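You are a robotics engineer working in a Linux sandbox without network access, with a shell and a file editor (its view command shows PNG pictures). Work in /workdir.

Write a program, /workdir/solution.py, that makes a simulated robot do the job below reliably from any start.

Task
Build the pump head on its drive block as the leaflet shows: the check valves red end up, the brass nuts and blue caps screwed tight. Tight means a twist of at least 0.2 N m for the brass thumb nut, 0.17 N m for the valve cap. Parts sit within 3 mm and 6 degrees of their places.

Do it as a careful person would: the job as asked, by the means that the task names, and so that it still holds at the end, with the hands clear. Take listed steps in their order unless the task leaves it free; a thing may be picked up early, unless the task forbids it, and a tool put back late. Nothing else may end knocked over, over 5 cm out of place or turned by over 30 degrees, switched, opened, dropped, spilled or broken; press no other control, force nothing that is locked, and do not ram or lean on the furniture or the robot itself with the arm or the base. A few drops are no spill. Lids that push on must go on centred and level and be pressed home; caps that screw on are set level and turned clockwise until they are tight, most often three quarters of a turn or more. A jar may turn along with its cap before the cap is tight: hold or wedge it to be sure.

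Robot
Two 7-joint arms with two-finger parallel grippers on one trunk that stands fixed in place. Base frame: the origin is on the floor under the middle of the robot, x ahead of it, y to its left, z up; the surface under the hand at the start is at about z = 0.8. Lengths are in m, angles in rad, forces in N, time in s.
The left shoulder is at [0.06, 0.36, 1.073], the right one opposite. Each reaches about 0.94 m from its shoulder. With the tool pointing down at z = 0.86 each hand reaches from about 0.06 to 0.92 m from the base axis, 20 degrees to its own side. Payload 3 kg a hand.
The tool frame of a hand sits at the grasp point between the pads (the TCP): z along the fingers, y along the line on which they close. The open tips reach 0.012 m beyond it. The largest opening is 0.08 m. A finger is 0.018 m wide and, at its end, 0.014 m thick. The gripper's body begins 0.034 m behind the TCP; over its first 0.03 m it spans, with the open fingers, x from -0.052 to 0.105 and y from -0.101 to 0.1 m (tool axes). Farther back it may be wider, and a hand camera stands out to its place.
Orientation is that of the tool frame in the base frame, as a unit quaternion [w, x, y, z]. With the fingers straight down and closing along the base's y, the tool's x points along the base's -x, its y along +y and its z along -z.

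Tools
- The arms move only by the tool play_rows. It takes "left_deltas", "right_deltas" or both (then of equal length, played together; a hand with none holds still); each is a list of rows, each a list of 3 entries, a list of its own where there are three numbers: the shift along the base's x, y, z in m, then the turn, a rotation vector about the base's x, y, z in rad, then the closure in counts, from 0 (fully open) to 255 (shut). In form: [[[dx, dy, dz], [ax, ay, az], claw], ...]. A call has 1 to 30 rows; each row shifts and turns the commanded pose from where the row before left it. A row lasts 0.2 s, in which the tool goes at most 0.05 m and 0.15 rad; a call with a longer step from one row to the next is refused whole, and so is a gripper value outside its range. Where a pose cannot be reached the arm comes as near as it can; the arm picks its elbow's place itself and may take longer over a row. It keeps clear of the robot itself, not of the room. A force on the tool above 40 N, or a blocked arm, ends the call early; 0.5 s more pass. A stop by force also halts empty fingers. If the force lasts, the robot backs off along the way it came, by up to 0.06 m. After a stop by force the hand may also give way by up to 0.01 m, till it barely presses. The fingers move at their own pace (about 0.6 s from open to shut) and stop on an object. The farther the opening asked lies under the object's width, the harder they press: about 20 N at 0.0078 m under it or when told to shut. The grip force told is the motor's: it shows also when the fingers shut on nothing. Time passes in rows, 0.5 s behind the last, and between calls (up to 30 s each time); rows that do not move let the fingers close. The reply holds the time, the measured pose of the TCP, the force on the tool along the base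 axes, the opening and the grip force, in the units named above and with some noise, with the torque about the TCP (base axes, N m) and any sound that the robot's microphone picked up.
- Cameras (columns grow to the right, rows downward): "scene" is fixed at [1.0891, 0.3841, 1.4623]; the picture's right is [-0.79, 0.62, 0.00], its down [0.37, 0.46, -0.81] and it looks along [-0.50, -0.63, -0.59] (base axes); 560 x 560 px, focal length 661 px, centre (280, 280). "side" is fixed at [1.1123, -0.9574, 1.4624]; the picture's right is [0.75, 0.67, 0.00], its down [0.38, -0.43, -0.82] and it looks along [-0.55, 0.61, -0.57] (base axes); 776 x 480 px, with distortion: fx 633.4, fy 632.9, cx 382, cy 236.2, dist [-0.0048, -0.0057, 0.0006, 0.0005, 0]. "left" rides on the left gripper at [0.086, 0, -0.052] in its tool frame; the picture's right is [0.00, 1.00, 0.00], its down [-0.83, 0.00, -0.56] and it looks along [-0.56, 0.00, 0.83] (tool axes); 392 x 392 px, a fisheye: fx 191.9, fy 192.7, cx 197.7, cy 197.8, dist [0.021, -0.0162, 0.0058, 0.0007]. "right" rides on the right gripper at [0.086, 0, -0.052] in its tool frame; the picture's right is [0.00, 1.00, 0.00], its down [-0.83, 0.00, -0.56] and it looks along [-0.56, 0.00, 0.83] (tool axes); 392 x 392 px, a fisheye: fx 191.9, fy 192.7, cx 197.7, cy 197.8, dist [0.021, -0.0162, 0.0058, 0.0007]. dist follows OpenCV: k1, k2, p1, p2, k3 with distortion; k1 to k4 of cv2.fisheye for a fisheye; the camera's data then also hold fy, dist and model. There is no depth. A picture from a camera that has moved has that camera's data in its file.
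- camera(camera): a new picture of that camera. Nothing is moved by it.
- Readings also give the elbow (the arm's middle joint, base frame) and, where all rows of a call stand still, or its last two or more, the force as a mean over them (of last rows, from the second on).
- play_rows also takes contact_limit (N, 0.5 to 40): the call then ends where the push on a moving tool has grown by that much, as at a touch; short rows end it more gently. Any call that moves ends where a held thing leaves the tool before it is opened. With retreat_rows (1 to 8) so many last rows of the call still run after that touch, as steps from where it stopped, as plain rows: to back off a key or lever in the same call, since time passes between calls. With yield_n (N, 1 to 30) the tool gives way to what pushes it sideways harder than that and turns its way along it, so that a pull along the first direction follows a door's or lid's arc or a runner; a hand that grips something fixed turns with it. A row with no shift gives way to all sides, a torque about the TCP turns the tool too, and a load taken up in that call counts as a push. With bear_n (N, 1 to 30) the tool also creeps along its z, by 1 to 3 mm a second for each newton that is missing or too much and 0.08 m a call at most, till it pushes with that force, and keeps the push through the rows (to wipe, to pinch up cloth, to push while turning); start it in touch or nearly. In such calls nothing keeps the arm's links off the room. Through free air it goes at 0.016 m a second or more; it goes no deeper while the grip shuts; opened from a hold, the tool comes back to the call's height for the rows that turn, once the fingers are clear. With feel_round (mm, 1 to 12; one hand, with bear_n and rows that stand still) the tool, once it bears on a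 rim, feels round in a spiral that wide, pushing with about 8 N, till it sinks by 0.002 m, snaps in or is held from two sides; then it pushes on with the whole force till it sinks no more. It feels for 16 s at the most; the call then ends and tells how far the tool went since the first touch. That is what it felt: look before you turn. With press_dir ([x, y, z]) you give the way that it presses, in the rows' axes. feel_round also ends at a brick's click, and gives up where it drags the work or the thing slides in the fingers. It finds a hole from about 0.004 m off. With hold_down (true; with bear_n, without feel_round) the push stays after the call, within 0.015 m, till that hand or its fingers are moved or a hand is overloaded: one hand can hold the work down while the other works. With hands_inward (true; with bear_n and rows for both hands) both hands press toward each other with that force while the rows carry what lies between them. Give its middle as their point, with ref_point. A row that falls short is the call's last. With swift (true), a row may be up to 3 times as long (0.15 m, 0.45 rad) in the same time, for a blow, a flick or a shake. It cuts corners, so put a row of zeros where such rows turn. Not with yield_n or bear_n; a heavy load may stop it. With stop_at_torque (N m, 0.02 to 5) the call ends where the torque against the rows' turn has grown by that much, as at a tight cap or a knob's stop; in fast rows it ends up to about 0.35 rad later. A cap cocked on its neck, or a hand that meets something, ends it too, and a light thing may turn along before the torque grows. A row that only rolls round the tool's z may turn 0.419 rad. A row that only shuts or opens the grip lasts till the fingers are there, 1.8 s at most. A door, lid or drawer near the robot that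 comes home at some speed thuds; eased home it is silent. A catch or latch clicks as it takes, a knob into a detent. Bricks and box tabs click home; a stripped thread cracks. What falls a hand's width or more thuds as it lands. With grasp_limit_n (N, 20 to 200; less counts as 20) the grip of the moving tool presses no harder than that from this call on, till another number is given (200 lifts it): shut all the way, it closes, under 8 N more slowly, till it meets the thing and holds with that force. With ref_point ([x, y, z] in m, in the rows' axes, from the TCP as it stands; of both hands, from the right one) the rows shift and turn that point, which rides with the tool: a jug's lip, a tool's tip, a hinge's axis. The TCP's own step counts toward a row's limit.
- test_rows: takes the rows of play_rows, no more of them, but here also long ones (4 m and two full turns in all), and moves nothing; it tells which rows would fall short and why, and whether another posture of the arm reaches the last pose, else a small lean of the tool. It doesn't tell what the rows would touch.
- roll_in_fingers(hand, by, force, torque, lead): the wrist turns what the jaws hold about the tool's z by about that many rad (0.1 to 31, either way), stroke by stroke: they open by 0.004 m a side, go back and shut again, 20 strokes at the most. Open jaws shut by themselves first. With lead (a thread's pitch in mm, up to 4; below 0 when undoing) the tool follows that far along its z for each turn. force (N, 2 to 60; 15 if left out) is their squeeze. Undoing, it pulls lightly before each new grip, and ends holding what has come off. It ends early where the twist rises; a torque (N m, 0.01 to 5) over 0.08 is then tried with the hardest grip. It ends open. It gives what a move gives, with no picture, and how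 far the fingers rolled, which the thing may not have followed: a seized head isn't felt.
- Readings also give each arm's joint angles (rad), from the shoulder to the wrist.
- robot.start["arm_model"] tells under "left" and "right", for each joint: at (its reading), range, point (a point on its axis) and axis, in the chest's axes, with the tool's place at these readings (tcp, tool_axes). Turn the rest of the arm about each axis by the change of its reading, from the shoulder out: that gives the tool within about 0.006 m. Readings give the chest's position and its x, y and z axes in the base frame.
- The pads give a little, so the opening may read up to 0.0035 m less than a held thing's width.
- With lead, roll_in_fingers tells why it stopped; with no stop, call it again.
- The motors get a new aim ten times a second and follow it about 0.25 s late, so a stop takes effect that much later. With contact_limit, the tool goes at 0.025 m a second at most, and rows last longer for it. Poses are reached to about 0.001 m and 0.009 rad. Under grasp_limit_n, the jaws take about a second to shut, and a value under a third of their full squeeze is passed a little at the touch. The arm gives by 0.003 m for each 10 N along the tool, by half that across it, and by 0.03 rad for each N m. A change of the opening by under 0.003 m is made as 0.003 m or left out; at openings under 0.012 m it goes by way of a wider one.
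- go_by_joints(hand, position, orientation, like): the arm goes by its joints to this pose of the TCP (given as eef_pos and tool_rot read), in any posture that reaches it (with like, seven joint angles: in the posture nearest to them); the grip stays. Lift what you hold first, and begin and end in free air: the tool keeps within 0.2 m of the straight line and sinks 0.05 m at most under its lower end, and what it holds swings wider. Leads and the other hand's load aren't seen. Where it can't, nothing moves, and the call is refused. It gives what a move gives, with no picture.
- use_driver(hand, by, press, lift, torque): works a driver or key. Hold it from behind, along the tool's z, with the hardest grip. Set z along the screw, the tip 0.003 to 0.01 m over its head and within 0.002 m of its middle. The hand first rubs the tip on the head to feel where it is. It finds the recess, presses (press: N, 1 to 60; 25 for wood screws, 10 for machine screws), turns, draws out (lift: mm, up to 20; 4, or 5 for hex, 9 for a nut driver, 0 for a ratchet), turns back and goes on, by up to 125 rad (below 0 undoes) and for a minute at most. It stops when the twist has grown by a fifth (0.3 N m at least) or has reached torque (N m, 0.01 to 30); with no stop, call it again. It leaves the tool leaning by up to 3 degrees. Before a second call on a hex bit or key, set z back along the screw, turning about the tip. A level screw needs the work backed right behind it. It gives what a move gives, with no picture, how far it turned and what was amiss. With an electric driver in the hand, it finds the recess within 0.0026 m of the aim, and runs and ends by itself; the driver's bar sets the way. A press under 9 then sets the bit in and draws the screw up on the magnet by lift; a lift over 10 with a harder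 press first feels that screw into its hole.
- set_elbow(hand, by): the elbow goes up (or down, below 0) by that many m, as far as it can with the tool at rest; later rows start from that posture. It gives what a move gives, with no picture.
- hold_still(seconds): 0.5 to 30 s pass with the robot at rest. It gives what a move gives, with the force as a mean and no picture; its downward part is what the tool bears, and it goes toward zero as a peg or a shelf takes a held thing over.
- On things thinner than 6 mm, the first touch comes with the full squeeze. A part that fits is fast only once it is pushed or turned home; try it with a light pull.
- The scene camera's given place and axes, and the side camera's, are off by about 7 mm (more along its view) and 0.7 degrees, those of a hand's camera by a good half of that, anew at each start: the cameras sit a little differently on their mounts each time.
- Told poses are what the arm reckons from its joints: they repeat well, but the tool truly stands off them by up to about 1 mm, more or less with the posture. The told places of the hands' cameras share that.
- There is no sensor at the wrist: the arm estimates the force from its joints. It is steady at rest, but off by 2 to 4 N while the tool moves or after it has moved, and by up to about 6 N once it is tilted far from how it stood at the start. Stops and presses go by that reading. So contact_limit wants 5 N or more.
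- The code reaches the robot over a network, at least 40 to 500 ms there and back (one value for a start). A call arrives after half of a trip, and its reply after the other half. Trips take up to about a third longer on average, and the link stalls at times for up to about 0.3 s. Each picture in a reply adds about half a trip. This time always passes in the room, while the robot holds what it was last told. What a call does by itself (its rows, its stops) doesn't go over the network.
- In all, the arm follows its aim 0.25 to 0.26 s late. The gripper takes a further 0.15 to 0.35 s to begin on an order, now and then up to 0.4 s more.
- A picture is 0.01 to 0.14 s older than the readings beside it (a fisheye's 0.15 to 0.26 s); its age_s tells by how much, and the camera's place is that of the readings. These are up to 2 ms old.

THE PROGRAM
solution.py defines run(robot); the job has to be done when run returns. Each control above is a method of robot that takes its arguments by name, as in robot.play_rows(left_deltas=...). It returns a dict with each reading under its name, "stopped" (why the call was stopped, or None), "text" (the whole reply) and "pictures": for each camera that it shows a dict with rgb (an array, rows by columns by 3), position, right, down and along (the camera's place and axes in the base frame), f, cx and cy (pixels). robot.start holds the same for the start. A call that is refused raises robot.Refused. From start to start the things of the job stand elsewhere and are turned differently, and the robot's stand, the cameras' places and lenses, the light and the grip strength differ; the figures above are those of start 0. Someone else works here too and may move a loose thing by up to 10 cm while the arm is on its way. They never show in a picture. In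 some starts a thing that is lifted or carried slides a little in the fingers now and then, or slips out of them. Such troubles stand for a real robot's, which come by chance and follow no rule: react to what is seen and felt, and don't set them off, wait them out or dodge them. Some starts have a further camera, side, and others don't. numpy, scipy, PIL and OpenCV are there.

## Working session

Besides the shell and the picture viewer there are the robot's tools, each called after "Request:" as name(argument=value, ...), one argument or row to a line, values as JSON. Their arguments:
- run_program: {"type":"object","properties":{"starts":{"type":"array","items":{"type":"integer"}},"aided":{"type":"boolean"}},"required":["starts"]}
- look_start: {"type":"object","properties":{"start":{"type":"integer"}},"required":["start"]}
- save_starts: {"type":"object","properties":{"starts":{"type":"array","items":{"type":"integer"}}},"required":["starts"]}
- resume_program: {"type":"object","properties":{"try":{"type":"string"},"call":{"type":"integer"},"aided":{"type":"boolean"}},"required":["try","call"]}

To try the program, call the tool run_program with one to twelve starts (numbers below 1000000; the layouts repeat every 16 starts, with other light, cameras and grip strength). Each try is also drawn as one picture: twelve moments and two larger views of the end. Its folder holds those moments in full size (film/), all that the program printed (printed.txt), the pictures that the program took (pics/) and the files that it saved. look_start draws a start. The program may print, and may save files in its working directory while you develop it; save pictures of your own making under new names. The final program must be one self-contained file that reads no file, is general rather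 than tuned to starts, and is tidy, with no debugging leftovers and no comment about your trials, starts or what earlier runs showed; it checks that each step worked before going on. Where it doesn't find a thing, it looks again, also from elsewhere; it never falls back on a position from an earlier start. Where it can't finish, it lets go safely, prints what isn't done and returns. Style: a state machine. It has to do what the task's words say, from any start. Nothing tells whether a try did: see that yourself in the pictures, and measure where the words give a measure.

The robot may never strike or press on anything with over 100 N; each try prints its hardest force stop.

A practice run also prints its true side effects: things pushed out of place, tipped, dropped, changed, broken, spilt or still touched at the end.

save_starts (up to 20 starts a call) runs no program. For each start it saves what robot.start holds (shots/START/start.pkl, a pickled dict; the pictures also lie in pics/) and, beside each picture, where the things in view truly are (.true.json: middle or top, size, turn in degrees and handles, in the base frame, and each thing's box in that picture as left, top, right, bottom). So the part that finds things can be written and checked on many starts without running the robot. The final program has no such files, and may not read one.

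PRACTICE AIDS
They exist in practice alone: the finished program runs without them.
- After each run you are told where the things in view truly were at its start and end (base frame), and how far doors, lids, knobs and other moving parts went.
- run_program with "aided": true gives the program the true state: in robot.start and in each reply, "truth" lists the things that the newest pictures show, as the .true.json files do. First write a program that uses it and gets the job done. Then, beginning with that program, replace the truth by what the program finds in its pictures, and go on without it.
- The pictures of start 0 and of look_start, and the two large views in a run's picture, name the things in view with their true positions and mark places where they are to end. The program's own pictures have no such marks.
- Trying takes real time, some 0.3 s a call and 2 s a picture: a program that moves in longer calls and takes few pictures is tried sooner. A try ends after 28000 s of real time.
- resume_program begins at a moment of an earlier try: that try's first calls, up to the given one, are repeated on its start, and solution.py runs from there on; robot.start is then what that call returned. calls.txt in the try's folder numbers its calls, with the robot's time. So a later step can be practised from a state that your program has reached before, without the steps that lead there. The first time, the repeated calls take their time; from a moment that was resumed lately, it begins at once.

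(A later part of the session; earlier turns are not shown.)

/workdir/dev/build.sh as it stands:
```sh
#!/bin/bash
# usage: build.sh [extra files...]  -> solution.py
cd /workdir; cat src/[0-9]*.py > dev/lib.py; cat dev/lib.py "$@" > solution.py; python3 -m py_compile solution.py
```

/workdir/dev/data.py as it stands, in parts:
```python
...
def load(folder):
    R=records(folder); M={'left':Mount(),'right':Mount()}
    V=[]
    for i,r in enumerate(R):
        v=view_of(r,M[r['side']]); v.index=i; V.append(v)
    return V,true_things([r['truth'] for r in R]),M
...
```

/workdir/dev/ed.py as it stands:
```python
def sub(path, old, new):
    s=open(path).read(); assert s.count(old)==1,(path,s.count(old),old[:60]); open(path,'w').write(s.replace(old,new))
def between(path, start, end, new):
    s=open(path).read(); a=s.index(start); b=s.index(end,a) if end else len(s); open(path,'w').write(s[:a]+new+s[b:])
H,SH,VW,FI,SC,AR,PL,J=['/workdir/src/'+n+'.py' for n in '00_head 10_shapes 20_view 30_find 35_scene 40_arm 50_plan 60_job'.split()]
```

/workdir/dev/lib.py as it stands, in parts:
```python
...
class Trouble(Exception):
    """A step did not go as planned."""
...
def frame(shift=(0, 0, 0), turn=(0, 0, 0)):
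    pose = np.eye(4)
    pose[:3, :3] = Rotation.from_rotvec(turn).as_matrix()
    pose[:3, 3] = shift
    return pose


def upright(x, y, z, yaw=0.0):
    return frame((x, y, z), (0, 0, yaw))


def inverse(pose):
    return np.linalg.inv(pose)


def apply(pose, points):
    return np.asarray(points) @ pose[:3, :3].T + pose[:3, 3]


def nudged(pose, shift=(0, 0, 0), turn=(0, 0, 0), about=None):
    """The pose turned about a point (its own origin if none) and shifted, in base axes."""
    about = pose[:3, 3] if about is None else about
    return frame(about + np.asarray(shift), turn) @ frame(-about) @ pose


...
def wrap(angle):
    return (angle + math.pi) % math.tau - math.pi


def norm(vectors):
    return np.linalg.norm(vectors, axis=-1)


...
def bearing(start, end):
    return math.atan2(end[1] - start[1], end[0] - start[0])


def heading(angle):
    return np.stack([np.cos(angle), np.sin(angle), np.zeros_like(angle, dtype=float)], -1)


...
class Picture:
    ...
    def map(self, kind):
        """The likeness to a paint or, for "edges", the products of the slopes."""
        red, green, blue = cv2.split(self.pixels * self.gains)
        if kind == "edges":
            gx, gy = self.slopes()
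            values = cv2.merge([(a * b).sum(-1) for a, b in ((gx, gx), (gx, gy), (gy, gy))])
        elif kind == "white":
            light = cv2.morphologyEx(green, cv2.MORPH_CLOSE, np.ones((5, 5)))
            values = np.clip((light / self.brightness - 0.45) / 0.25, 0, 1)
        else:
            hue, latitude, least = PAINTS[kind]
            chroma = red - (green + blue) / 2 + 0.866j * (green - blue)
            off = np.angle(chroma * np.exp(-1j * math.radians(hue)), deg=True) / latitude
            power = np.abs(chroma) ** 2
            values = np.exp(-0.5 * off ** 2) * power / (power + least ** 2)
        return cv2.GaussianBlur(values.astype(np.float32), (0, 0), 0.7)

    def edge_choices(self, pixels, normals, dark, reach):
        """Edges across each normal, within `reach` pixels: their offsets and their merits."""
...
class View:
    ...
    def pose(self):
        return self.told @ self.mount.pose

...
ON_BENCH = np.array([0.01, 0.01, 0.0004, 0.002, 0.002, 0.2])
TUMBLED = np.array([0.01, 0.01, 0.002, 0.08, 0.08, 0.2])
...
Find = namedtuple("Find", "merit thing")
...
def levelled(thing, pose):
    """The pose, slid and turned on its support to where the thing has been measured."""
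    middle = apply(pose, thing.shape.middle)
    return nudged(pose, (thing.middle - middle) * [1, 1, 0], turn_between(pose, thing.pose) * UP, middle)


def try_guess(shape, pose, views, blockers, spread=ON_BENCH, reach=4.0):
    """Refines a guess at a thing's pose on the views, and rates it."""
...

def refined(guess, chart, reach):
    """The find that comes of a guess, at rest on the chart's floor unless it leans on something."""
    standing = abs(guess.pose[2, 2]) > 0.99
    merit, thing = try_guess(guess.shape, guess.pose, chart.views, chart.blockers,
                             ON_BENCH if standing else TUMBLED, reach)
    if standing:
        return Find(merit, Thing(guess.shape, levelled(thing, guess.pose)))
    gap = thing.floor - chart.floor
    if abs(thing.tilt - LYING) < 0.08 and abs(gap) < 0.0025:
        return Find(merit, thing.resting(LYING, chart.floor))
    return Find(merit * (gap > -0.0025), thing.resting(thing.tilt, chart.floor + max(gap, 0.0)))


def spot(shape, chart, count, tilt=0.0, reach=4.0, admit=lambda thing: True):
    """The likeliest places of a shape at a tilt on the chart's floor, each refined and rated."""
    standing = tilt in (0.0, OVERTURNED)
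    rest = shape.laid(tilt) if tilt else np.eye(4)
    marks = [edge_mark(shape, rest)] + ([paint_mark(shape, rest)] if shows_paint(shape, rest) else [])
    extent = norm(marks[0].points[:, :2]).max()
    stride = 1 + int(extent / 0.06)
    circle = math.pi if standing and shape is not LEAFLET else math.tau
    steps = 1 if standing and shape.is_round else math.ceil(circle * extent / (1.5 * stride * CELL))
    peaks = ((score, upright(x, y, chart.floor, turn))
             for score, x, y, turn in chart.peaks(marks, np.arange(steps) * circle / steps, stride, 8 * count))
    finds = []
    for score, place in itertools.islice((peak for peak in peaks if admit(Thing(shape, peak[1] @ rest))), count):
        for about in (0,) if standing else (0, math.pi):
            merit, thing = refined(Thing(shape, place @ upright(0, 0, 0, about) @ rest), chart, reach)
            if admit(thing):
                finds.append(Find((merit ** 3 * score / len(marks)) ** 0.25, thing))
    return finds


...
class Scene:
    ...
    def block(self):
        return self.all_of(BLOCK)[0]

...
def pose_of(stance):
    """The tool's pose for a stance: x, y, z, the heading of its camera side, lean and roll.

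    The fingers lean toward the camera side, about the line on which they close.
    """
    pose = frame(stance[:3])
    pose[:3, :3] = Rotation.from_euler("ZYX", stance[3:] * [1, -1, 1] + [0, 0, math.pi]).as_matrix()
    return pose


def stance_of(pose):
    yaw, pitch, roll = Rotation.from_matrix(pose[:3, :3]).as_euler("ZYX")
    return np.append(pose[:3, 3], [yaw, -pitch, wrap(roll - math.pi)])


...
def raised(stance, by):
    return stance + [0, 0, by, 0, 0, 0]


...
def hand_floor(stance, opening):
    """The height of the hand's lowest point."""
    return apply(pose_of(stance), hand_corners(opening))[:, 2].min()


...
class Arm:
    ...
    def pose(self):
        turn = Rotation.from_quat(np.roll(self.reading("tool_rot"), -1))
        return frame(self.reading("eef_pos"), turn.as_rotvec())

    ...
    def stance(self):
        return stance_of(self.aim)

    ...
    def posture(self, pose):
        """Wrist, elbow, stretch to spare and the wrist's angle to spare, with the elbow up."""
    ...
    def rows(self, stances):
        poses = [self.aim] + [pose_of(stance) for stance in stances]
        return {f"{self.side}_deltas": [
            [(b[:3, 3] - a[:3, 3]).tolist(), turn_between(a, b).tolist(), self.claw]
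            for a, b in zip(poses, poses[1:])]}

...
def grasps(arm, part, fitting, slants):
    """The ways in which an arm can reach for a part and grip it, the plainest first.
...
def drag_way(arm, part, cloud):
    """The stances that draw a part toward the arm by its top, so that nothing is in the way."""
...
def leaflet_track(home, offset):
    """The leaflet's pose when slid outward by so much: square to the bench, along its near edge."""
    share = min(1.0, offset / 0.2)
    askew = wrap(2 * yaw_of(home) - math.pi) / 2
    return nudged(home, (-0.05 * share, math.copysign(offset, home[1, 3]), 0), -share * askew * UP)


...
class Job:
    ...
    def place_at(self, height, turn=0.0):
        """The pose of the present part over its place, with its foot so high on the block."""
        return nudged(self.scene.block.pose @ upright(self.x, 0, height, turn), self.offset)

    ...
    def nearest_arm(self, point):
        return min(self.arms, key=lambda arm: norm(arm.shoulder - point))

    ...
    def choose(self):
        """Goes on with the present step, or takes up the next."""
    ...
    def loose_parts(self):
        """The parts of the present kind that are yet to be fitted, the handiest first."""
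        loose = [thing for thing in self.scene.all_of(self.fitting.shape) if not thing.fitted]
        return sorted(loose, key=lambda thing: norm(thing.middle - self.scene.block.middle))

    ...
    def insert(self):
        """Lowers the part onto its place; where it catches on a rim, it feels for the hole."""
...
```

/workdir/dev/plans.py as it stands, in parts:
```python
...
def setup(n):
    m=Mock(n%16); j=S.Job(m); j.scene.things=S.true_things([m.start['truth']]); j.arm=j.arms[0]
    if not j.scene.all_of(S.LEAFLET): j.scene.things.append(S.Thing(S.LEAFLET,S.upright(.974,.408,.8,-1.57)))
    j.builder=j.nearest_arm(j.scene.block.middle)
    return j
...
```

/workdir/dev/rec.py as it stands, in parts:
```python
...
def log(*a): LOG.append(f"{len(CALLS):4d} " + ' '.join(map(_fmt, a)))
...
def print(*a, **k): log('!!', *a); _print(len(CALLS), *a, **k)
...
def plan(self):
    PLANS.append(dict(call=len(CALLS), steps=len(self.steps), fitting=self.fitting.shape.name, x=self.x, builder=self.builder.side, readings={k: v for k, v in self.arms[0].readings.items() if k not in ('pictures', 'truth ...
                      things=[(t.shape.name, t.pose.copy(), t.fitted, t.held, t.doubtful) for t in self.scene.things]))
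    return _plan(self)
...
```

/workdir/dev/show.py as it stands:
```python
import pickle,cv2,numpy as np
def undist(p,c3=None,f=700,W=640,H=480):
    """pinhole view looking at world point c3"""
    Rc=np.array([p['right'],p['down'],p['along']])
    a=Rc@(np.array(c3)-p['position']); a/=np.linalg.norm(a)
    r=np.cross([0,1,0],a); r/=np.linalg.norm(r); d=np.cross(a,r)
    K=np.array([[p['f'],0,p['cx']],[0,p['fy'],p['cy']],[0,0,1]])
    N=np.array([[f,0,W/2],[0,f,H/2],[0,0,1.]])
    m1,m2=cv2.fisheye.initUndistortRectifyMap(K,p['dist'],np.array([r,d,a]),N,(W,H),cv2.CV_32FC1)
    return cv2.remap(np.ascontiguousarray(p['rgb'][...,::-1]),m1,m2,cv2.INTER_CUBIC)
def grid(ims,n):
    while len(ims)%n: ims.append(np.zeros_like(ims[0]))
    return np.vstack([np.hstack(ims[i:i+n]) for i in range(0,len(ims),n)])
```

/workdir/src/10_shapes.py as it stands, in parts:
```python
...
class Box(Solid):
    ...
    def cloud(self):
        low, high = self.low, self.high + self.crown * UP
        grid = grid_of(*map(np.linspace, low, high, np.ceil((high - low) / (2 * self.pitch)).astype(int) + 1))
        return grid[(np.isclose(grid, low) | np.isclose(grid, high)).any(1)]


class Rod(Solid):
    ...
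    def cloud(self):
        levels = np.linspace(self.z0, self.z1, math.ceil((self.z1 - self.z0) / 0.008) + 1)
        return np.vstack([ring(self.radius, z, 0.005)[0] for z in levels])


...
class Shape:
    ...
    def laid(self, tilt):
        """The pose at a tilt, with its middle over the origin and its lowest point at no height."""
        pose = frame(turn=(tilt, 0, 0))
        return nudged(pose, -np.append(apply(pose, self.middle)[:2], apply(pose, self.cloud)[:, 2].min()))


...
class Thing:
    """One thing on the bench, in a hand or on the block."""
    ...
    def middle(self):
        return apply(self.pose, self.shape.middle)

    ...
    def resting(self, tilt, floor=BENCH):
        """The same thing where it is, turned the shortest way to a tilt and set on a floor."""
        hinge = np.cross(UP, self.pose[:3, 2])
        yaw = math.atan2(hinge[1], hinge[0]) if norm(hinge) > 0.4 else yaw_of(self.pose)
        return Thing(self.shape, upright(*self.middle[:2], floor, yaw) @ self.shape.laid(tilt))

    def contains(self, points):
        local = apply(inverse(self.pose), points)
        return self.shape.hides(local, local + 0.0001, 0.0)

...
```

View /workdir/v/a.png

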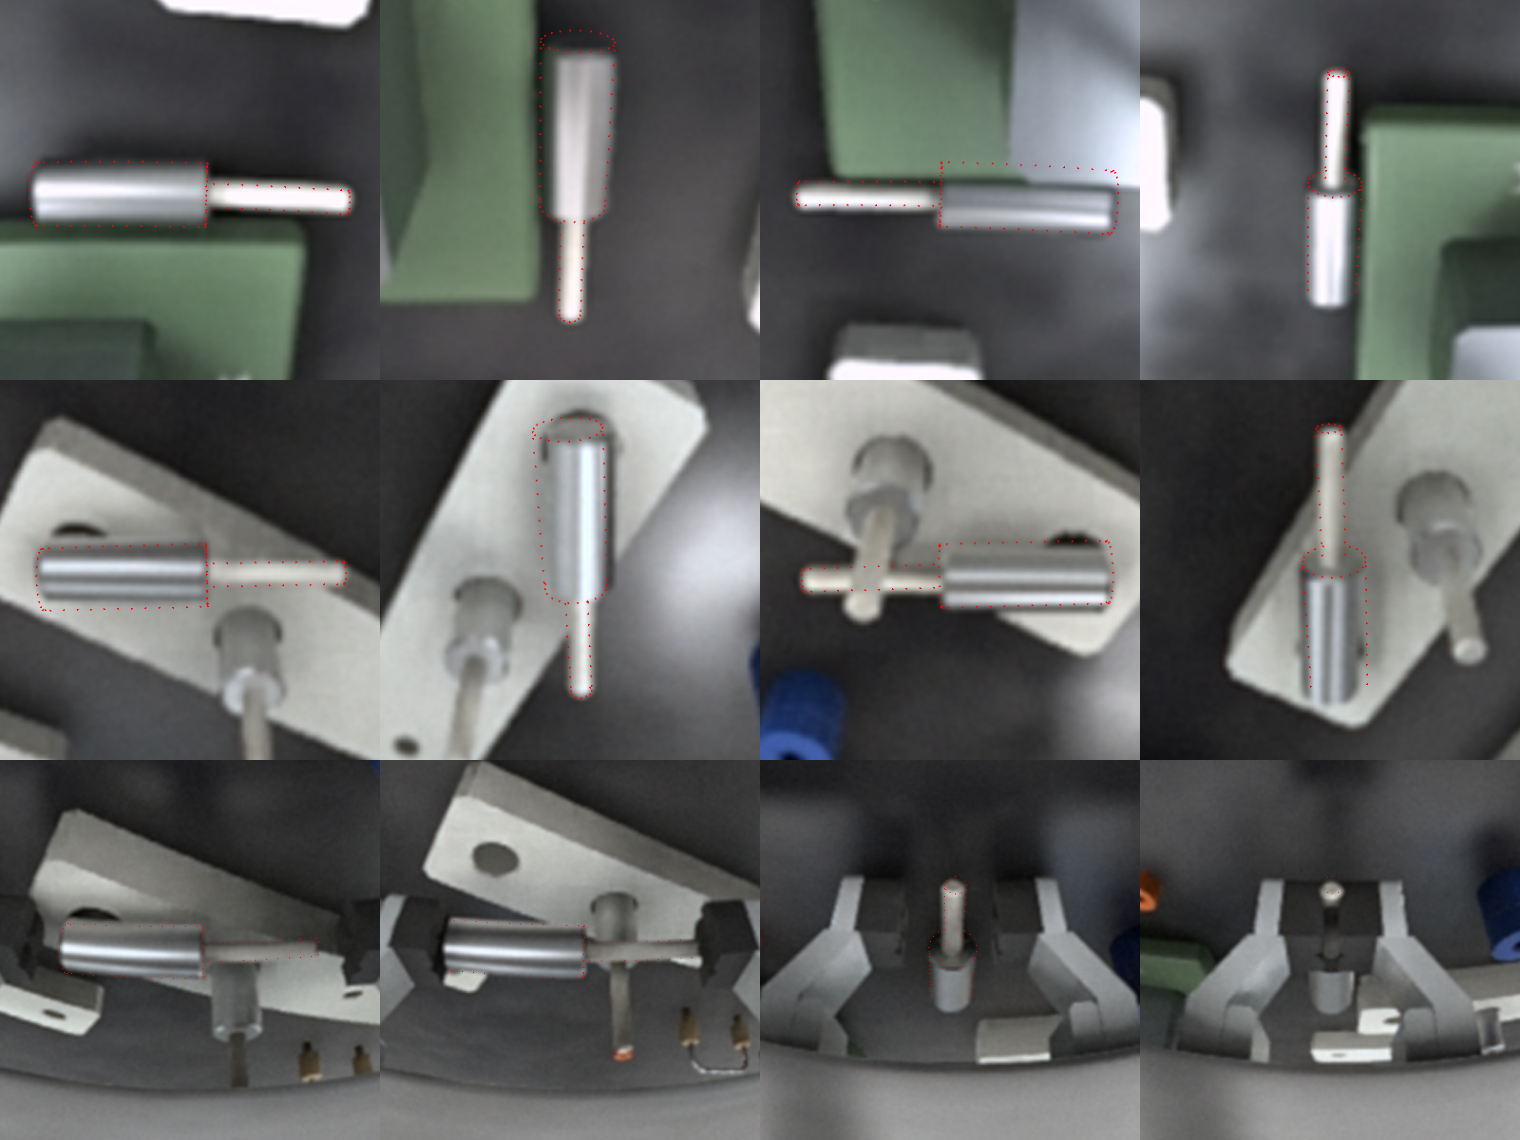

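```bash
cd /workdir && export OMP_NUM_THREADS=1 && python3 - <<'E'
import sys; sys.path.insert(0,'dev')
from ed import *
between(FI,"def refined(","def spot(",'''def refined(guess, chart, reach):
    """The find that comes of a guess: flat on the chart's floor, or else leaning on something."""
    flat = abs(math.sin(2 * guess.tilt)) < 0.01
    merit, thing = try_guess(guess.shape, guess.pose, chart.views, chart.blockers,
                             ON_BENCH if flat else TUMBLED, reach)
    if flat:
        return Find(merit, Thing(guess.shape, levelled(thing, guess.pose)))
    gap = thing.floor - chart.floor
    return Find(0.9 * merit * (gap > -0.0025), thing.resting(thing.tilt, chart.floor + max(gap, 0.0)))


''')
sub(VW,"""            values = np.exp(-0.5 * off ** 2) * power / (power + least ** 2)
""","""            values = np.exp(-0.5 * off ** 2) * power / (power + least ** 2)
            if kind == "cream":
                values = 0.65 * values + 0.35 * self.map("white")  # strong light bleaches it
""")
E
dev/build.sh dev/rec.py && timeout 500 python3 dev/f4.py piston | cut -c1-250
```

```text
start10/drop09 seal [(0, 0.004), (0, 0.004)] 2s good 0.78/t0/y-0/z0/d1 0.60/t0/y0/z0/d2 0.49/t90/y3/z0/d3 0.49/t90/y-177/z0/d3 | bad 0.03/t90/y119/z20/d75 0.03/t90/y-61/z20/d75
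start10/drop10 seal [(0, 0.004)] 2s good 0.78/t0/y0/z0/d1 0.46/t90/y-87/z0/d3 0.46/t90/y93/z0/d3 | bad 0.08/t90/y64/z0/d55 0.08/t90/y-116/z0/d55
start10/drop12 piston [(90, 0.007), (90, 0.007)] 5s good 0.59/t90/y5/z0/d0 0.53/t98/y2/z4/d4 0.52/t90/y-29/z0/d2 0.49/t100/y-26/z2/d4 | bad 0.41/t0/y-0/z50/d205 0.37/t90/y158/z0/d33
start10/drop13 piston [(90, 0.007)] 6s good 0.53/t90/y-28/z0/d2 0.49/t92/y-28/z0/d2 0.40/t90/y152/z0/d3 0.36/t81/y-27/z0/d5 | bad 0.38/t90/y157/z0/d34 0.35/t95/y157/z3/d36
start14/drop12 piston [(90, 0.027), (90, 0.007)] 6s good 0.60/t90/y36/z0/d1 0.53/t91/y35/z0/d1 0.52/t90/y-178/z20/d1 0.48/t90/y-178/z20/d1 | bad 0.52/t0/y-0/z50/d147 0.40/t0/y0/z50/d133
start14/drop13 piston [(90, 0.007)] 6s good 0.59/t90/y36/z0/d1 0.55/t92/y37/z0/d1 0.51/t91/y35/z0/d1 0.39/t90/y-142/z0/d1 | bad 0.70/t0/y90/z6/d158 0.41/t90/y-143/z0/d35
start3/drop10 seal [(0, 0.004)] 1s good 0.77/t0/y0/z0/d1 0.45/t90/y-91/z0/d4 0.45/t90/y89/z0/d4 | bad 0.07/t0/y-0/z0/d173 0.02/t90/y3/z15/d134
start3/drop12 piston [(0, 0.053), (90, 0.007)] 6s good 0.56/t0/y-0/z20/d1 | bad 0.28/t0/y-0/z50/d173 0.28/t0/y-0/z15/d241
start3/drop13 piston [(0, 0.053)] 6s good 0.62/t0/y-0/z20/d1 | bad 0.35/t0/y0/z0/d229 0.29/t90/y101/z0/d211
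start8/drop12 piston [(0, 0.039), (90, 0.007)] 6s good 0.65/t0/y93/z6/d1 0.50/t90/y13/z0/d3 0.48/t87/y19/z0/d2 0.38/t90/y-170/z0/d1 | bad 0.39/t0/y-0/z15/d203 0.35/t0/y0/z50/d174
start8/drop13 piston [(0, 0.039)] 6s good 0.65/t0/y93/z6/d0 | bad 0.30/t90/y5/z15/d81 0.29/t90/y-41/z15/d240
start16#41 piston [(90, 0.007)] 6s good 0.61/t90/y95/z0/d1 0.56/t93/y95/z0/d1 0.41/t90/y-89/z0/d3 0.00/t79/y-86/z0/d6 | bad 0.39/t90/y-87/z0/d38 0.36/t91/y-87/z2/d37
start16#46 piston [(90, 0.007)] 7s good 0.45/t90/y95/z0/d0 0.40/t98/y95/z4/d4 0.28/t90/y-87/z0/d1 | bad 0.36/t72/y145/z0/d242 0.35/t90/y47/z18/d314
start16#50 piston [(90, 0.007)] 7s good 0.58/t90/y95/z0/d1 0.52/t97/y95/z3/d3 | bad 0.35/t90/y-87/z0/d36 0.33/t90/y44/z18/d264
start20#41 piston [(89, 0.027)] 6s good 0.51/t90/y-154/z20/d1 0.43/t90/y-154/z20/d1 0.28/t90/y20/z20/d1 | bad 0.39/t0/y0/z0/d189 0.36/t0/y0/z15/d183
start20#46 piston [(89, 0.027)] 6s good 0.49/t90/y-154/z20/d1 0.31/t80/y-154/z20/d6 0.25/t90/y26/z20/d2 | bad 0.41/t90/y-17/z15/d297 0.41/t71/y9/z15/d219
start7#54 piston [(90, 0.027)] 5s good 0.47/t90/y-1/z20/d1 0.44/t90/y-1/z20/d1 0.36/t83/y1/z20/d4 0.26/t90/y178/z20/d1 | bad 0.35/t90/y109/z15/d234 0.35/t90/y-82/z15/d250
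start9#41 piston [(89, 0.027)] 6s good 0.59/t90/y-76/z20/d1 0.54/t88/y-77/z20/d1 0.38/t90/y103/z20/d1 | bad 0.54/t90/y3/z0/d209 0.48/t90/y-177/z0/d208
start2#41 piston [(90, 0.007)] 6s good 0.58/t90/y110/z0/d1 0.51/t93/y115/z0/d2 0.39/t90/y-61/z0/d2 | bad 0.43/t90/y5/z0/d153 0.43/t101/y-177/z2/d155
start13#41 piston [(90, 0.007)] 6s good 0.60/t90/y55/z0/d1 0.54/t90/y55/z0/d1 0.50/t90/y55/z0/d1 0.40/t90/y-133/z0/d3 | bad 0.39/t90/y-127/z0/d35 0.38/t90/y-73/z18/d228
```

```bash
cd /workdir && export OMP_NUM_THREADS=1 && python3 - <<'E'
import sys; sys.path.insert(0,'dev')
from ed import *
sub(VW,"0.65 * values + 0.35 * self.map(\"white\")  # strong light bleaches it","np.minimum(0.8 * values + 0.5 * self.map(\"white\"), 1)  # strong light bleaches it")
E
cat > dev/bench.py <<'E'
"""random falls, planned offline:  bench.py seed count [shape filter]"""
import sys,pickle,collections,warnings; sys.path.insert(0,'/workdir/dev')
from plans import *
from scipy.spatial import KDTree
np.set_printoptions(precision=3,suppress=True,linewidth=200)
TILTS={'piston':[1.57]*5+[0],'wash plate':[0,0,1.57],'piston seal':[0,0,1.57],'pump head':[0,0,1.57],'brass thumb nut':[0,0,3.14,1.57,.8],'check valve':[1.57]*5+[0,3.14],'valve cap':[0,1.57,1.57,3.14],'link capillary':[1.57]}
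def dense(t):
    return t.cloud()
def case(seed,only=None):
    rng=np.random.default_rng(seed); n=seed%16; j=setup(n); j.arm=j.builder
    ks=[k for k,(f,x) in enumerate(j.steps) if not only or any(o in f.shape.name for o in only)]; k=rng.choice(ks)
    for _ in range(k):
        j.part=None; j.choose(); p=j.loose_parts()[0]; p.pose=j.place_at(j.fitting.seat); p.fitted=True; j.steps.pop(0)
    j.part=None; j.choose(); p=j.part=j.loose_parts()[0]; a=p.middle; b=j.place_at(0)[:3,3]
    others=j.scene.others(p); cloud=j.scene.cloud(p); tree=KDTree(cloud)
    tops=[(t,s) for t in others if t.shape is not S.LEAFLET for s in t.shape.solids if isinstance(s,S.Box)]
    def free(t): return tree.query(t.cloud()[t.cloud()[:,2]>t.floor+.0045])[0].min(initial=1)>.0035 and not any(o.contains(t.cloud()+.001*S.UP).any() for o in others if S.norm(o.middle-t.middle)<o.shape.radius+t.shape.radius)
    for _ in range(2000):
        xy=(a+rng.uniform(0,1.1)*(b-a))[:2]+rng.normal(0,.035,2); tilt=rng.choice(TILTS[p.shape.name]); tilt={1.57:S.LYING,3.14:S.OVERTURNED}.get(tilt,tilt); yaw=rng.uniform(-3.14,3.14); floor=S.BENCH
        for t,s in tops:
            q=S.apply(S.inverse(t.pose),[*xy,0])
            if (abs(q[:2])<s.high[:2]-.003).all(): floor=max(floor,t.pose[2,3]+s.high[2]+s.crown)
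        if floor>S.BENCH+.03 and (rng.uniform()<.8 or p.shape in (S.PLATE,S.HEAD)): continue
        mk=lambda xy:S.Thing(p.shape,S.upright(*xy,floor,yaw)@p.shape.laid(tilt))
        if not free(mk(xy)): continue
        if floor==S.BENCH and p.shape.is_round and tilt==S.LYING and rng.uniform()<.6:
            way=S.heading(yaw)[:2]*rng.choice([-1,1])*.002
            for _ in range(int(rng.uniform(0,75))):
                if not free(mk(xy+way)): break
                xy=xy+way
        if xy[0]>.36: break
    p.pose=mk(xy).pose; j.loose_parts=lambda:[p]
    return j,p,f"{seed} L{n} {p.shape.name.split()[-1]} t{tilt:.1f} z{(floor-.8)*1e3:.0f} at{xy.round(3)} blk{S.apply(S.inverse(j.scene.block.pose),p.middle)[:2].round(3)} gap{tree.query(p.cloud()[p.cloud()[:,2]>floor+.0045])[0].min(initial=1)*1e3:.0f}"
def solve(j,p):
    out=[]; t0=time.time()
    for _ in range(7):
        st=j.plan().__name__
        if st=='move_leaflet':
            L=j.scene.leaflet; j.leaflet_home=L.pose; L.pose=S.leaflet_track(L.pose,S.ASIDE); out.append('LEAFLET'); continue
        if st in('drag','nudge'):
            try:
                if st=='drag':
                    if p.shape not in (S.PLATE,S.HEAD) and p.tilt<1: raise S.Trouble()
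                    w=S.drag_way(j.nearest_arm(p.middle),p,j.scene.cloud(p)); p.pose=S.nudged(p.pose,(w[-1]-w[0])[:3]); out.append('drag'); continue
                else: p.pose=j.spot.pose; out.append('nudge'); continue
            except S.Trouble: return False,out+['STUCK'],time.time()-t0
        if j.spot is None: return True,out,time.time()-t0
        g=j.grasp; q=j.part; q.pose=j.spot.pose; out.append(f"{'' if q is p else q.shape.name}{g.arm.side[0]}:w{g.width*1e3:.0f},l{g.stance[4]:.2f}>{j.spot.stance[4]:.2f},r{j.spot.stance[5]:.1f},t{q.tilt:.1f}")
    return False,out+['LOOP'],time.time()-t0
if __name__=='__main__':
    a,n=int(sys.argv[1]),int(sys.argv[2]); tally=collections.Counter()
    for seed in range(a,a+n):
        j,p,name=case(seed,sys.argv[3:]); ok,out,t=solve(j,p); tally[p.shape.name.split()[-1],ok]+=1
        print('OK ' if ok else 'BAD',name,f'{t:.0f}s',*out,flush=True)
    print(sorted(tally.items()))
E
dev/build.sh dev/rec.py && (timeout 570 python3 dev/bench.py 0 150 > /tmp/p1.txt 2>&1 & timeout 570 python3 dev/bench.py 1000 150 > /tmp/p2.txt 2>&1; wait; wc -l /tmp/p1.txt /tmp/p2.txt; grep -h -v "^OK" /tmp/p1.txt /tmp/p2.txt | cut -c1-200; head -30 /tmp/p1.txt | cut -c1-200)
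```

```text
   4 /tmp/p1.txt
  55 /tmp/p2.txt
  59 total
BAD 1010 L2 valve t1.6 z0 at[ 0.634 -0.186] blk[0.12 0.03] gap9 6s LEAFLET STUCK
BAD 1017 L9 capillary t1.6 z0 at[ 0.665 -0.028] blk[-0.156 -0.13 ] gap12 22s r:w63,l0.00>-0.00,r0.0,t1.6 r:w63,l0.00>0.00,r0.0,t1.6 r:w63,l0.00>0.00,r0.0,t1.6 r:w63,l0.00>0.00,r0.0,t1.6 r:w63,l0.00>0.
BAD 1023 L15 seal t0.0 z0 at[ 0.808 -0.307] blk[-0.014  0.068] gap7 13s LEAFLET STUCK
BAD 1026 L2 valve t1.6 z0 at[ 0.728 -0.276] blk[ 0.032 -0.065] gap4 5s LEAFLET STUCK
BAD 1029 L5 nut t1.6 z15 at[ 0.711 -0.077] blk[ 0.053 -0.041] gap4 7s LEAFLET STUCK
BAD 1032 L8 head t1.6 z0 at[ 0.694 -0.192] blk[ 0.045 -0.102] gap6 2s LEAFLET STUCK
BAD 1040 L0 seal t1.6 z15 at[ 0.659 -0.3  ] blk[-0.024 -0.038] gap7 4s LEAFLET STUCK
BAD 1044 L4 seal t0.0 z15 at[ 0.522 -0.212] blk[-0.048 -0.034] gap6 18s LEAFLET STUCK
BAD 1052 L12 valve t1.6 z0 at[ 0.741 -0.134] blk[-0.002  0.071] gap5 7s LEAFLET STUCK
OK  0 L0 cap t1.6 z0 at[ 0.77  -0.127] blk[ 0.141 -0.162] gap101 1s r:w23,l0.00>0.00,r-0.0,t1.6 r:w23,l-0.48>1.01,r0.0,t0.0
OK  1 L1 nut t0.0 z0 at[ 0.644 -0.168] blk[-0.127  0.032] gap15 0s r:w26,l0.00>-0.00,r0.0,t0.0
OK  2 L2 cap t1.6 z0 at[ 0.727 -0.492] blk[-0.185 -0.068] gap70 0s r:w23,l-0.48>1.01,r0.0,t0.0
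OK  3 L3 cap t0.0 z0 at[ 0.761 -0.153] blk[ 0.004 -0.115] gap49 0s
```

```bash
cd /workdir && export OMP_NUM_THREADS=1 && cat > dev/slips.py <<'E'
import sys,os; sys.path.insert(0,'/workdir/dev')
from data import *
for f in sorted(glob.glob('/workdir/runs/0*/calls.pkl')):
    if f.split('/')[-2][:3]<(sys.argv[1] if len(sys.argv)>1 else '022'): continue
    C=pickle.load(open(f,'rb')); log=open(f[:-9]+'log.txt').read() if os.path.exists(f[:-9]+'log.txt') else ''
    drops={int(l.split()[0]) for l in log.splitlines() if 'DROPPING' in l}
    first=None; out=[]; n=0
    for i,c in enumerate(C):
        r=c['reply']; s=c['side']
        if s+'_grip_width' not in r: continue
        w=r[s+'_grip_width']; rows=c['args'].get(s+'_deltas'); claw=rows[-1][2] if rows else None
        if c['tag']=='pick' and claw==255 and first is None and w>.002: first=i; n+=1
        elif first is not None and claw is not None and claw<255: first=None
        elif first is not None and w<.002:
            if not any(abs(i+1-d)<=1 for d in drops):
                out.append(f"[{i} pick#{n} {c['tag']} w{C[first]['reply'][s+'_grip_width']*1e3:.0f} +{i-first}c {r['time_s']-C[first]['reply']['time_s']:.0f}s d{(c['pose'][:3,3]-C[first]['pose'][:3,3]).round(2)}]")
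            first=None
    if out: print(f.split('/')[-2],n,*out)
E
python3 dev/slips.py
```

```text
024_start7 2 [134 pick#2 carry w13 +3c 4s d[ 0.04 -0.03  0.07]]
024_start9 2 [103 pick#1 carry w13 +3c 5s d[ 0.   -0.    0.13]]
025_start2 13 [103 pick#1 carry w13 +3c 4s d[0.   0.   0.12]]
026_start11 8 [171 pick#3 carry w32 +3c 5s d[-0.03  0.01  0.07]]
026_start12 5 [97 pick#1 carry w13 +3c 4s d[ 0.03 -0.04  0.07]] [199 pick#4 set_down w32 +3c 4s d[-0.06 -0.01  0.05]]
026_start13 18 [96 pick#1 carry w13 +3c 4s d[ 0.07 -0.12  0.11]] [353 pick#8 carry w25 +3c 4s d[0.09 0.14 0.13]]
```

```bash
cd /workdir && export OMP_NUM_THREADS=1 && cat > /tmp/a.py <<'E'
import sys; sys.path.insert(0,'/workdir/dev')
from bench import *
import cProfile,pstats,signal
def h(*a): raise KeyboardInterrupt
signal.signal(signal.SIGALRM,h); signal.alarm(40)
pr=cProfile.Profile(); pr.enable()
try:
    j,p,name=case(4); print(name,flush=True); print(solve(j,p))
except KeyboardInterrupt: pass
pr.disable(); pstats.Stats(pr).sort_stats('cumtime').print_stats(14)
E
python3 /tmp/a.py | cut -c1-150 | head -30; grep -c . /tmp/p2.txt; awk '{for(i=1;i<=NF;i++) if($i ~ /^[0-9]+s$/ && $i+0>8) print}' /tmp/p2.txt | cut -c1-200
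```

```text
4 L4 valve t3.1 z0 at[ 0.591 -0.115] blk[-0.147  0.033] gap18
         32132608 function calls (32132289 primitive calls) in 39.966 seconds

   Ordered by: cumulative time
   List reduced from 384 to 14 due to restriction <14>

   ncalls  tottime  percall  cumtime  percall filename:lineno(function)
        1    0.000    0.000   39.993   39.993 /workdir/dev/bench.py:34(solve)
        1    0.000    0.000   39.993   39.993 /workdir/solution.py:2385(plan)
        1    0.000    0.000   39.993   39.993 /workdir/solution.py:2368(g)
        1    0.000    0.000   39.993   39.993 /workdir/solution.py:1937(plan)
    292/2    0.001    0.000   39.993   19.997 {built-in method builtins.any}
        5    0.000    0.000   39.993    7.999 /workdir/solution.py:1945(<genexpr>)
        5    0.000    0.000   39.993    7.999 /workdir/solution.py:1819(plan_shift)
        2    0.000    0.000   38.922   19.461 /workdir/solution.py:1801(find_spot)
        2    0.002    0.001   38.921   19.460 /workdir/solution.py:1812(<genexpr>)
      308    0.145    0.000   36.570    0.119 /workdir/solution.py:1791(<genexpr>)
      290    0.001    0.000   35.509    0.122 /workdir/solution.py:1794(is_handy)
    93242    0.866    0.000   19.597    0.000 /workdir/solution.py:1469(grasps)
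    92944    5.642    0.000   16.662    0.000 /workdir/solution.py:1503(way_to_lay)
   653109    7.734    0.000   14.470    0.000 /workdir/solution.py:1002(pose_of)


55
BAD 1017 L9 capillary t1.6 z0 at[ 0.665 -0.028] blk[-0.156 -0.13 ] gap12 22s r:w63,l0.00>-0.00,r0.0,t1.6 r:w63,l0.00>0.00,r0.0,t1.6 r:w63,l0.00>0.00,r0.0,t1.6 r:w63,l0.00>0.00,r0.0,t1.6 r:w63,l0.00>0.
BAD 1023 L15 seal t0.0 z0 at[ 0.808 -0.307] blk[-0.014  0.068] gap7 13s LEAFLET STUCK
BAD 1044 L4 seal t0.0 z15 at[ 0.522 -0.212] blk[-0.048 -0.034] gap6 18s LEAFLET STUCK
```

```bash
cd /workdir && export OMP_NUM_THREADS=1 && python3 - <<'E'
import sys; sys.path.insert(0,'dev')
from ed import *
sub(AR,'''    pose = frame(stance[:3])
    pose[:3, :3] = Rotation.from_euler("ZYX", stance[3:] * [1, -1, 1] + [0, 0, math.pi]).as_matrix()
    return pose
''','''    (x, y, z), (ch, cl, cr), (sh, sl, sr) = stance[:3], map(math.cos, stance[3:]), map(math.sin, stance[3:])
    return np.array([[ch * cl, ch * sl * sr + sh * cr, ch * sl * cr - sh * sr, x],
                     [sh * cl, sh * sl * sr - ch * cr, sh * sl * cr + ch * sr, y],
                     [sl, -cl * sr, -cl * cr, z],
                     [0, 0, 0, 1]])
''')
E
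dev/build.sh dev/rec.py; cat > /tmp/a.py <<'E'
import sys; sys.path.insert(0,'/workdir/dev')
from bench import *
s=np.array([.1,.2,.3,.7,.4,-.3]); assert np.allclose(S.stance_of(S.pose_of(s)),s)
for seed in map(int,sys.argv[1:]):
    j,p,name=case(seed); L=j.scene.leaflet; L.pose=S.leaflet_track(L.pose,S.ASIDE); cloud=j.scene.cloud(); B=j.scene.block
    print(name,'block',B.middle[:2],'side dir vs outward',round(S.wrap(S.bearing(S.apply(B.pose,[0,0,0]),S.apply(B.pose,[0,np.sign(S.apply(S.inverse(B.pose),p.middle)[1]),0]))-S.bearing(j.builder.shoulder,p.middle)),2))
    for arm in j.arms:
        c=collections.Counter(); roomy=[]
        for g in S.grasps(arm,p,j.fitting,S.SLANTS if p.tilt<.05 else S.LEANING):
            cl=cloud[cloud[:, 2] > S.hand_floor(g.stance, g.width + S.PLAY) - S.SKIM + 0.0005]
            room=min(arm.room(S.raised(g.stance,by),cl,g.width+S.PLAY,False) for by in (0,.02,.04,.06)); _,_,st,an=arm.posture(S.pose_of(g.stance)); c['n']+=1
            roomy.append((round(room,4),round(st,3),round(an,2),g.stance[4:].round(2).tolist(),g.width))
        roomy.sort(reverse=True)
        print('  ',arm.side,c['n'],'roomiest',roomy[:2],'\n      reachable',[r for r in roomy if r[1]>0 and r[2]>.12][:2])
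E
timeout 500 python3 /tmp/a.py 1010 1023 1026 1029 1032 1040 1044 1052 | sed 's/np.float64//g' | cut -c1-200
```

```text
1010 L2 valve t1.6 z0 at[ 0.634 -0.186] blk[0.12 0.03] gap9 block [ 0.662 -0.306] side dir vs outward 2.83
   left 144 roomiest [((-0.0003), 0.082, 0.78, [-0.35, 0.0], (0.024)), ((-0.0008), -0.022, 0.91, [0.58, 0.0], 0.0098)] 
      reachable [((-0.0003), 0.082, 0.78, [-0.35, 0.0], (0.024)), ((-0.0016), 0.058, 1.02, [-0.2, 0.0], (0.024))]
   right 144 roomiest [((-0.0003), 0.221, 0.44, [-0.35, 0.0], (0.024)), ((-0.0008), 0.074, 1.79, [0.58, 0.0], 0.0098)] 
      reachable [((-0.0003), 0.221, 0.44, [-0.35, 0.0], (0.024)), ((-0.0008), 0.074, 1.79, [0.58, 0.0], 0.0098)]
1023 L15 seal t0.0 z0 at[ 0.808 -0.307] blk[-0.014  0.068] gap7 block [ 0.791 -0.375] side dir vs outward 1.05
   left 432 roomiest [((0.0038), -0.161, 0.49, [0.9, -0.12], 0.0138), ((0.0035), -0.178, 0.5, [0.58, 0.0], 0.0138)] 
      reachable []
   right 432 roomiest [((0.0038), -0.046, 2.14, [0.9, -0.12], 0.0138), ((0.0035), -0.004, 1.91, [0.48, 0.0], 0.0138)] 
      reachable [((0.0001), 0.019, 1.62, [0.48, 0.0], 0.0138), ((-0.0002), 0.03, 1.5, [0.35, 0.0], 0.0138)]
1026 L2 valve t1.6 z0 at[ 0.728 -0.276] blk[ 0.032 -0.065] gap4 block [ 0.662 -0.306] side dir vs outward -0.14
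   left 144 roomiest [((-0.0038), -0.149, 1.6, [-0.35, 0.0], (0.024)), ((-0.0038), -0.162, 1.58, [-0.48, 0.0], (0.024))] 
      reachable []
   right 144 roomiest [((-0.0038), 0.052, 0.25, [-0.35, 0.0], (0.024)), ((-0.0038), 0.023, 1.87, [0.48, 0.0], (0.024))] 
      reachable [((-0.0038), 0.052, 0.25, [-0.35, 0.0], (0.024)), ((-0.0038), 0.023, 1.87, [0.48, 0.0], (0.024))]
1029 L5 nut t1.6 z15 at[ 0.711 -0.077] blk[ 0.053 -0.041] gap4 block [ 0.67 -0.13] side dir vs outward -0.41
   left 156 roomiest [((-0.0032), -0.024, 0.9, [0.9, 0.0], (0.017)), ((-0.0034), -0.003, 1.75, [-0.58, 0.0], (0.017))] 
      reachable [((-0.0045), 0.009, 1.57, [-0.35, 0.0], (0.017)), ((-0.0045), 0.009, 1.56, [-0.35, 0.0], (0.017))]
   right 156 roomiest [((-0.0032), -0.093, 2.46, [0.9, 0.0], (0.017)), ((-0.0034), -0.028, 0.09, [-0.58, 0.0], (0.017))] 
      reachable [((-0.005), 0.003, 2.01, [0.48, 0.0], (0.017)), ((-0.0068), 0.005, 1.98, [0.48, 0.0], (0.017))]
1032 L8 head t1.6 z0 at[ 0.694 -0.192] blk[ 0.045 -0.102] gap6 block [ 0.586 -0.167] side dir vs outward -0.9
   left 78 roomiest [((-0.0004), -0.059, 1.69, [-0.48, 0.0], (0.028)), ((-0.0004), -0.059, 0.89, [0.48, 0.0], (0.028))] 
      reachable []
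   right 78 roomiest [((-0.0004), 0.045, 1.78, [0.48, 0.0], (0.028)), ((-0.0004), 0.045, 0.21, [-0.48, 0.0], (0.028))] 
      reachable [((-0.0004), 0.045, 1.78, [0.48, 0.0], (0.028)), ((-0.0004), 0.045, 0.21, [-0.48, 0.0], (0.028))]
1040 L0 seal t1.6 z15 at[ 0.659 -0.3  ] blk[-0.024 -0.038] gap7 block [ 0.619 -0.279] side dir vs outward -0.03
   left 144 roomiest [((-0.0019), -0.217, 1.54, [0.7, 0.0], 0.0138), ((-0.0019), -0.254, 1.5, [0.9, 0.0], 0.0138)] 
      reachable [((-0.0264), 0.016, 0.78, [0.9, 0.0], 0.0138), ((-0.0288), 0.012, 0.82, [0.8, 0.0], 0.0138)]
   right 144 roomiest [((-0.0019), 0.058, 1.8, [0.7, 0.0], 0.0138), ((-0.0019), 0.017, 1.77, [0.9, 0.0], 0.0138)] 
      reachable [((-0.0019), 0.058, 1.8, [0.7, 0.0], 0.0138), ((-0.0019), 0.017, 1.77, [0.9, 0.0], 0.0138)]
1044 L4 seal t0.0 z15 at[ 0.522 -0.212] blk[-0.048 -0.034] gap6 block [ 0.555 -0.261] side dir vs outward 2.81
   left 432 roomiest [((0.0006), 0.126, 1.02, [0.8, 0.12], 0.0138), ((0.0005), 0.122, 0.99, [0.7, 0.12], 0.0138)] 
      reachable [((0.0006), 0.126, 1.02, [0.8, 0.12], 0.0138), ((0.0005), 0.122, 0.99, [0.7, 0.12], 0.0138)]
   right 432 roomiest [((0.0006), 0.102, 0.44, [0.8, 0.12], 0.0138), ((0.0005), 0.082, 0.03, [0.7, 0.12], 0.0138)] 
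      reachable [((0.0006), 0.102, 0.44, [0.8, 0.12], 0.0138), ((0.0003), 0.105, 0.36, [0.35, 0.0], 0.0138)]
1052 L12 valve t1.6 z0 at[ 0.741 -0.134] blk[-0.002  0.071] gap5 block [ 0.677 -0.166] side dir vs outward 0.12
   left 144 roomiest [((0.0035), -0.049, 1.7, [-0.48, 0.0], 0.0098), ((0.0035), -0.049, 0.75, [0.48, 0.0], 0.0098)] 
      reachable [((-0.0275), 0.01, 1.22, [-0.2, 0.0], (0.024)), ((-0.0275), 0.01, 0.45, [0.2, 0.0], (0.024))]
   right 144 roomiest [((0.0035), -0.009, 2.04, [0.48, 0.0], 0.0098), ((0.0035), -0.009, 0.0, [-0.48, 0.0], 0.0098)] 
      reachable [((-0.006), 0.016, 1.74, [0.35, 0.0], 0.0098), ((-0.0146), 0.046, 1.48, [0.2, 0.0], 0.0098)]
```

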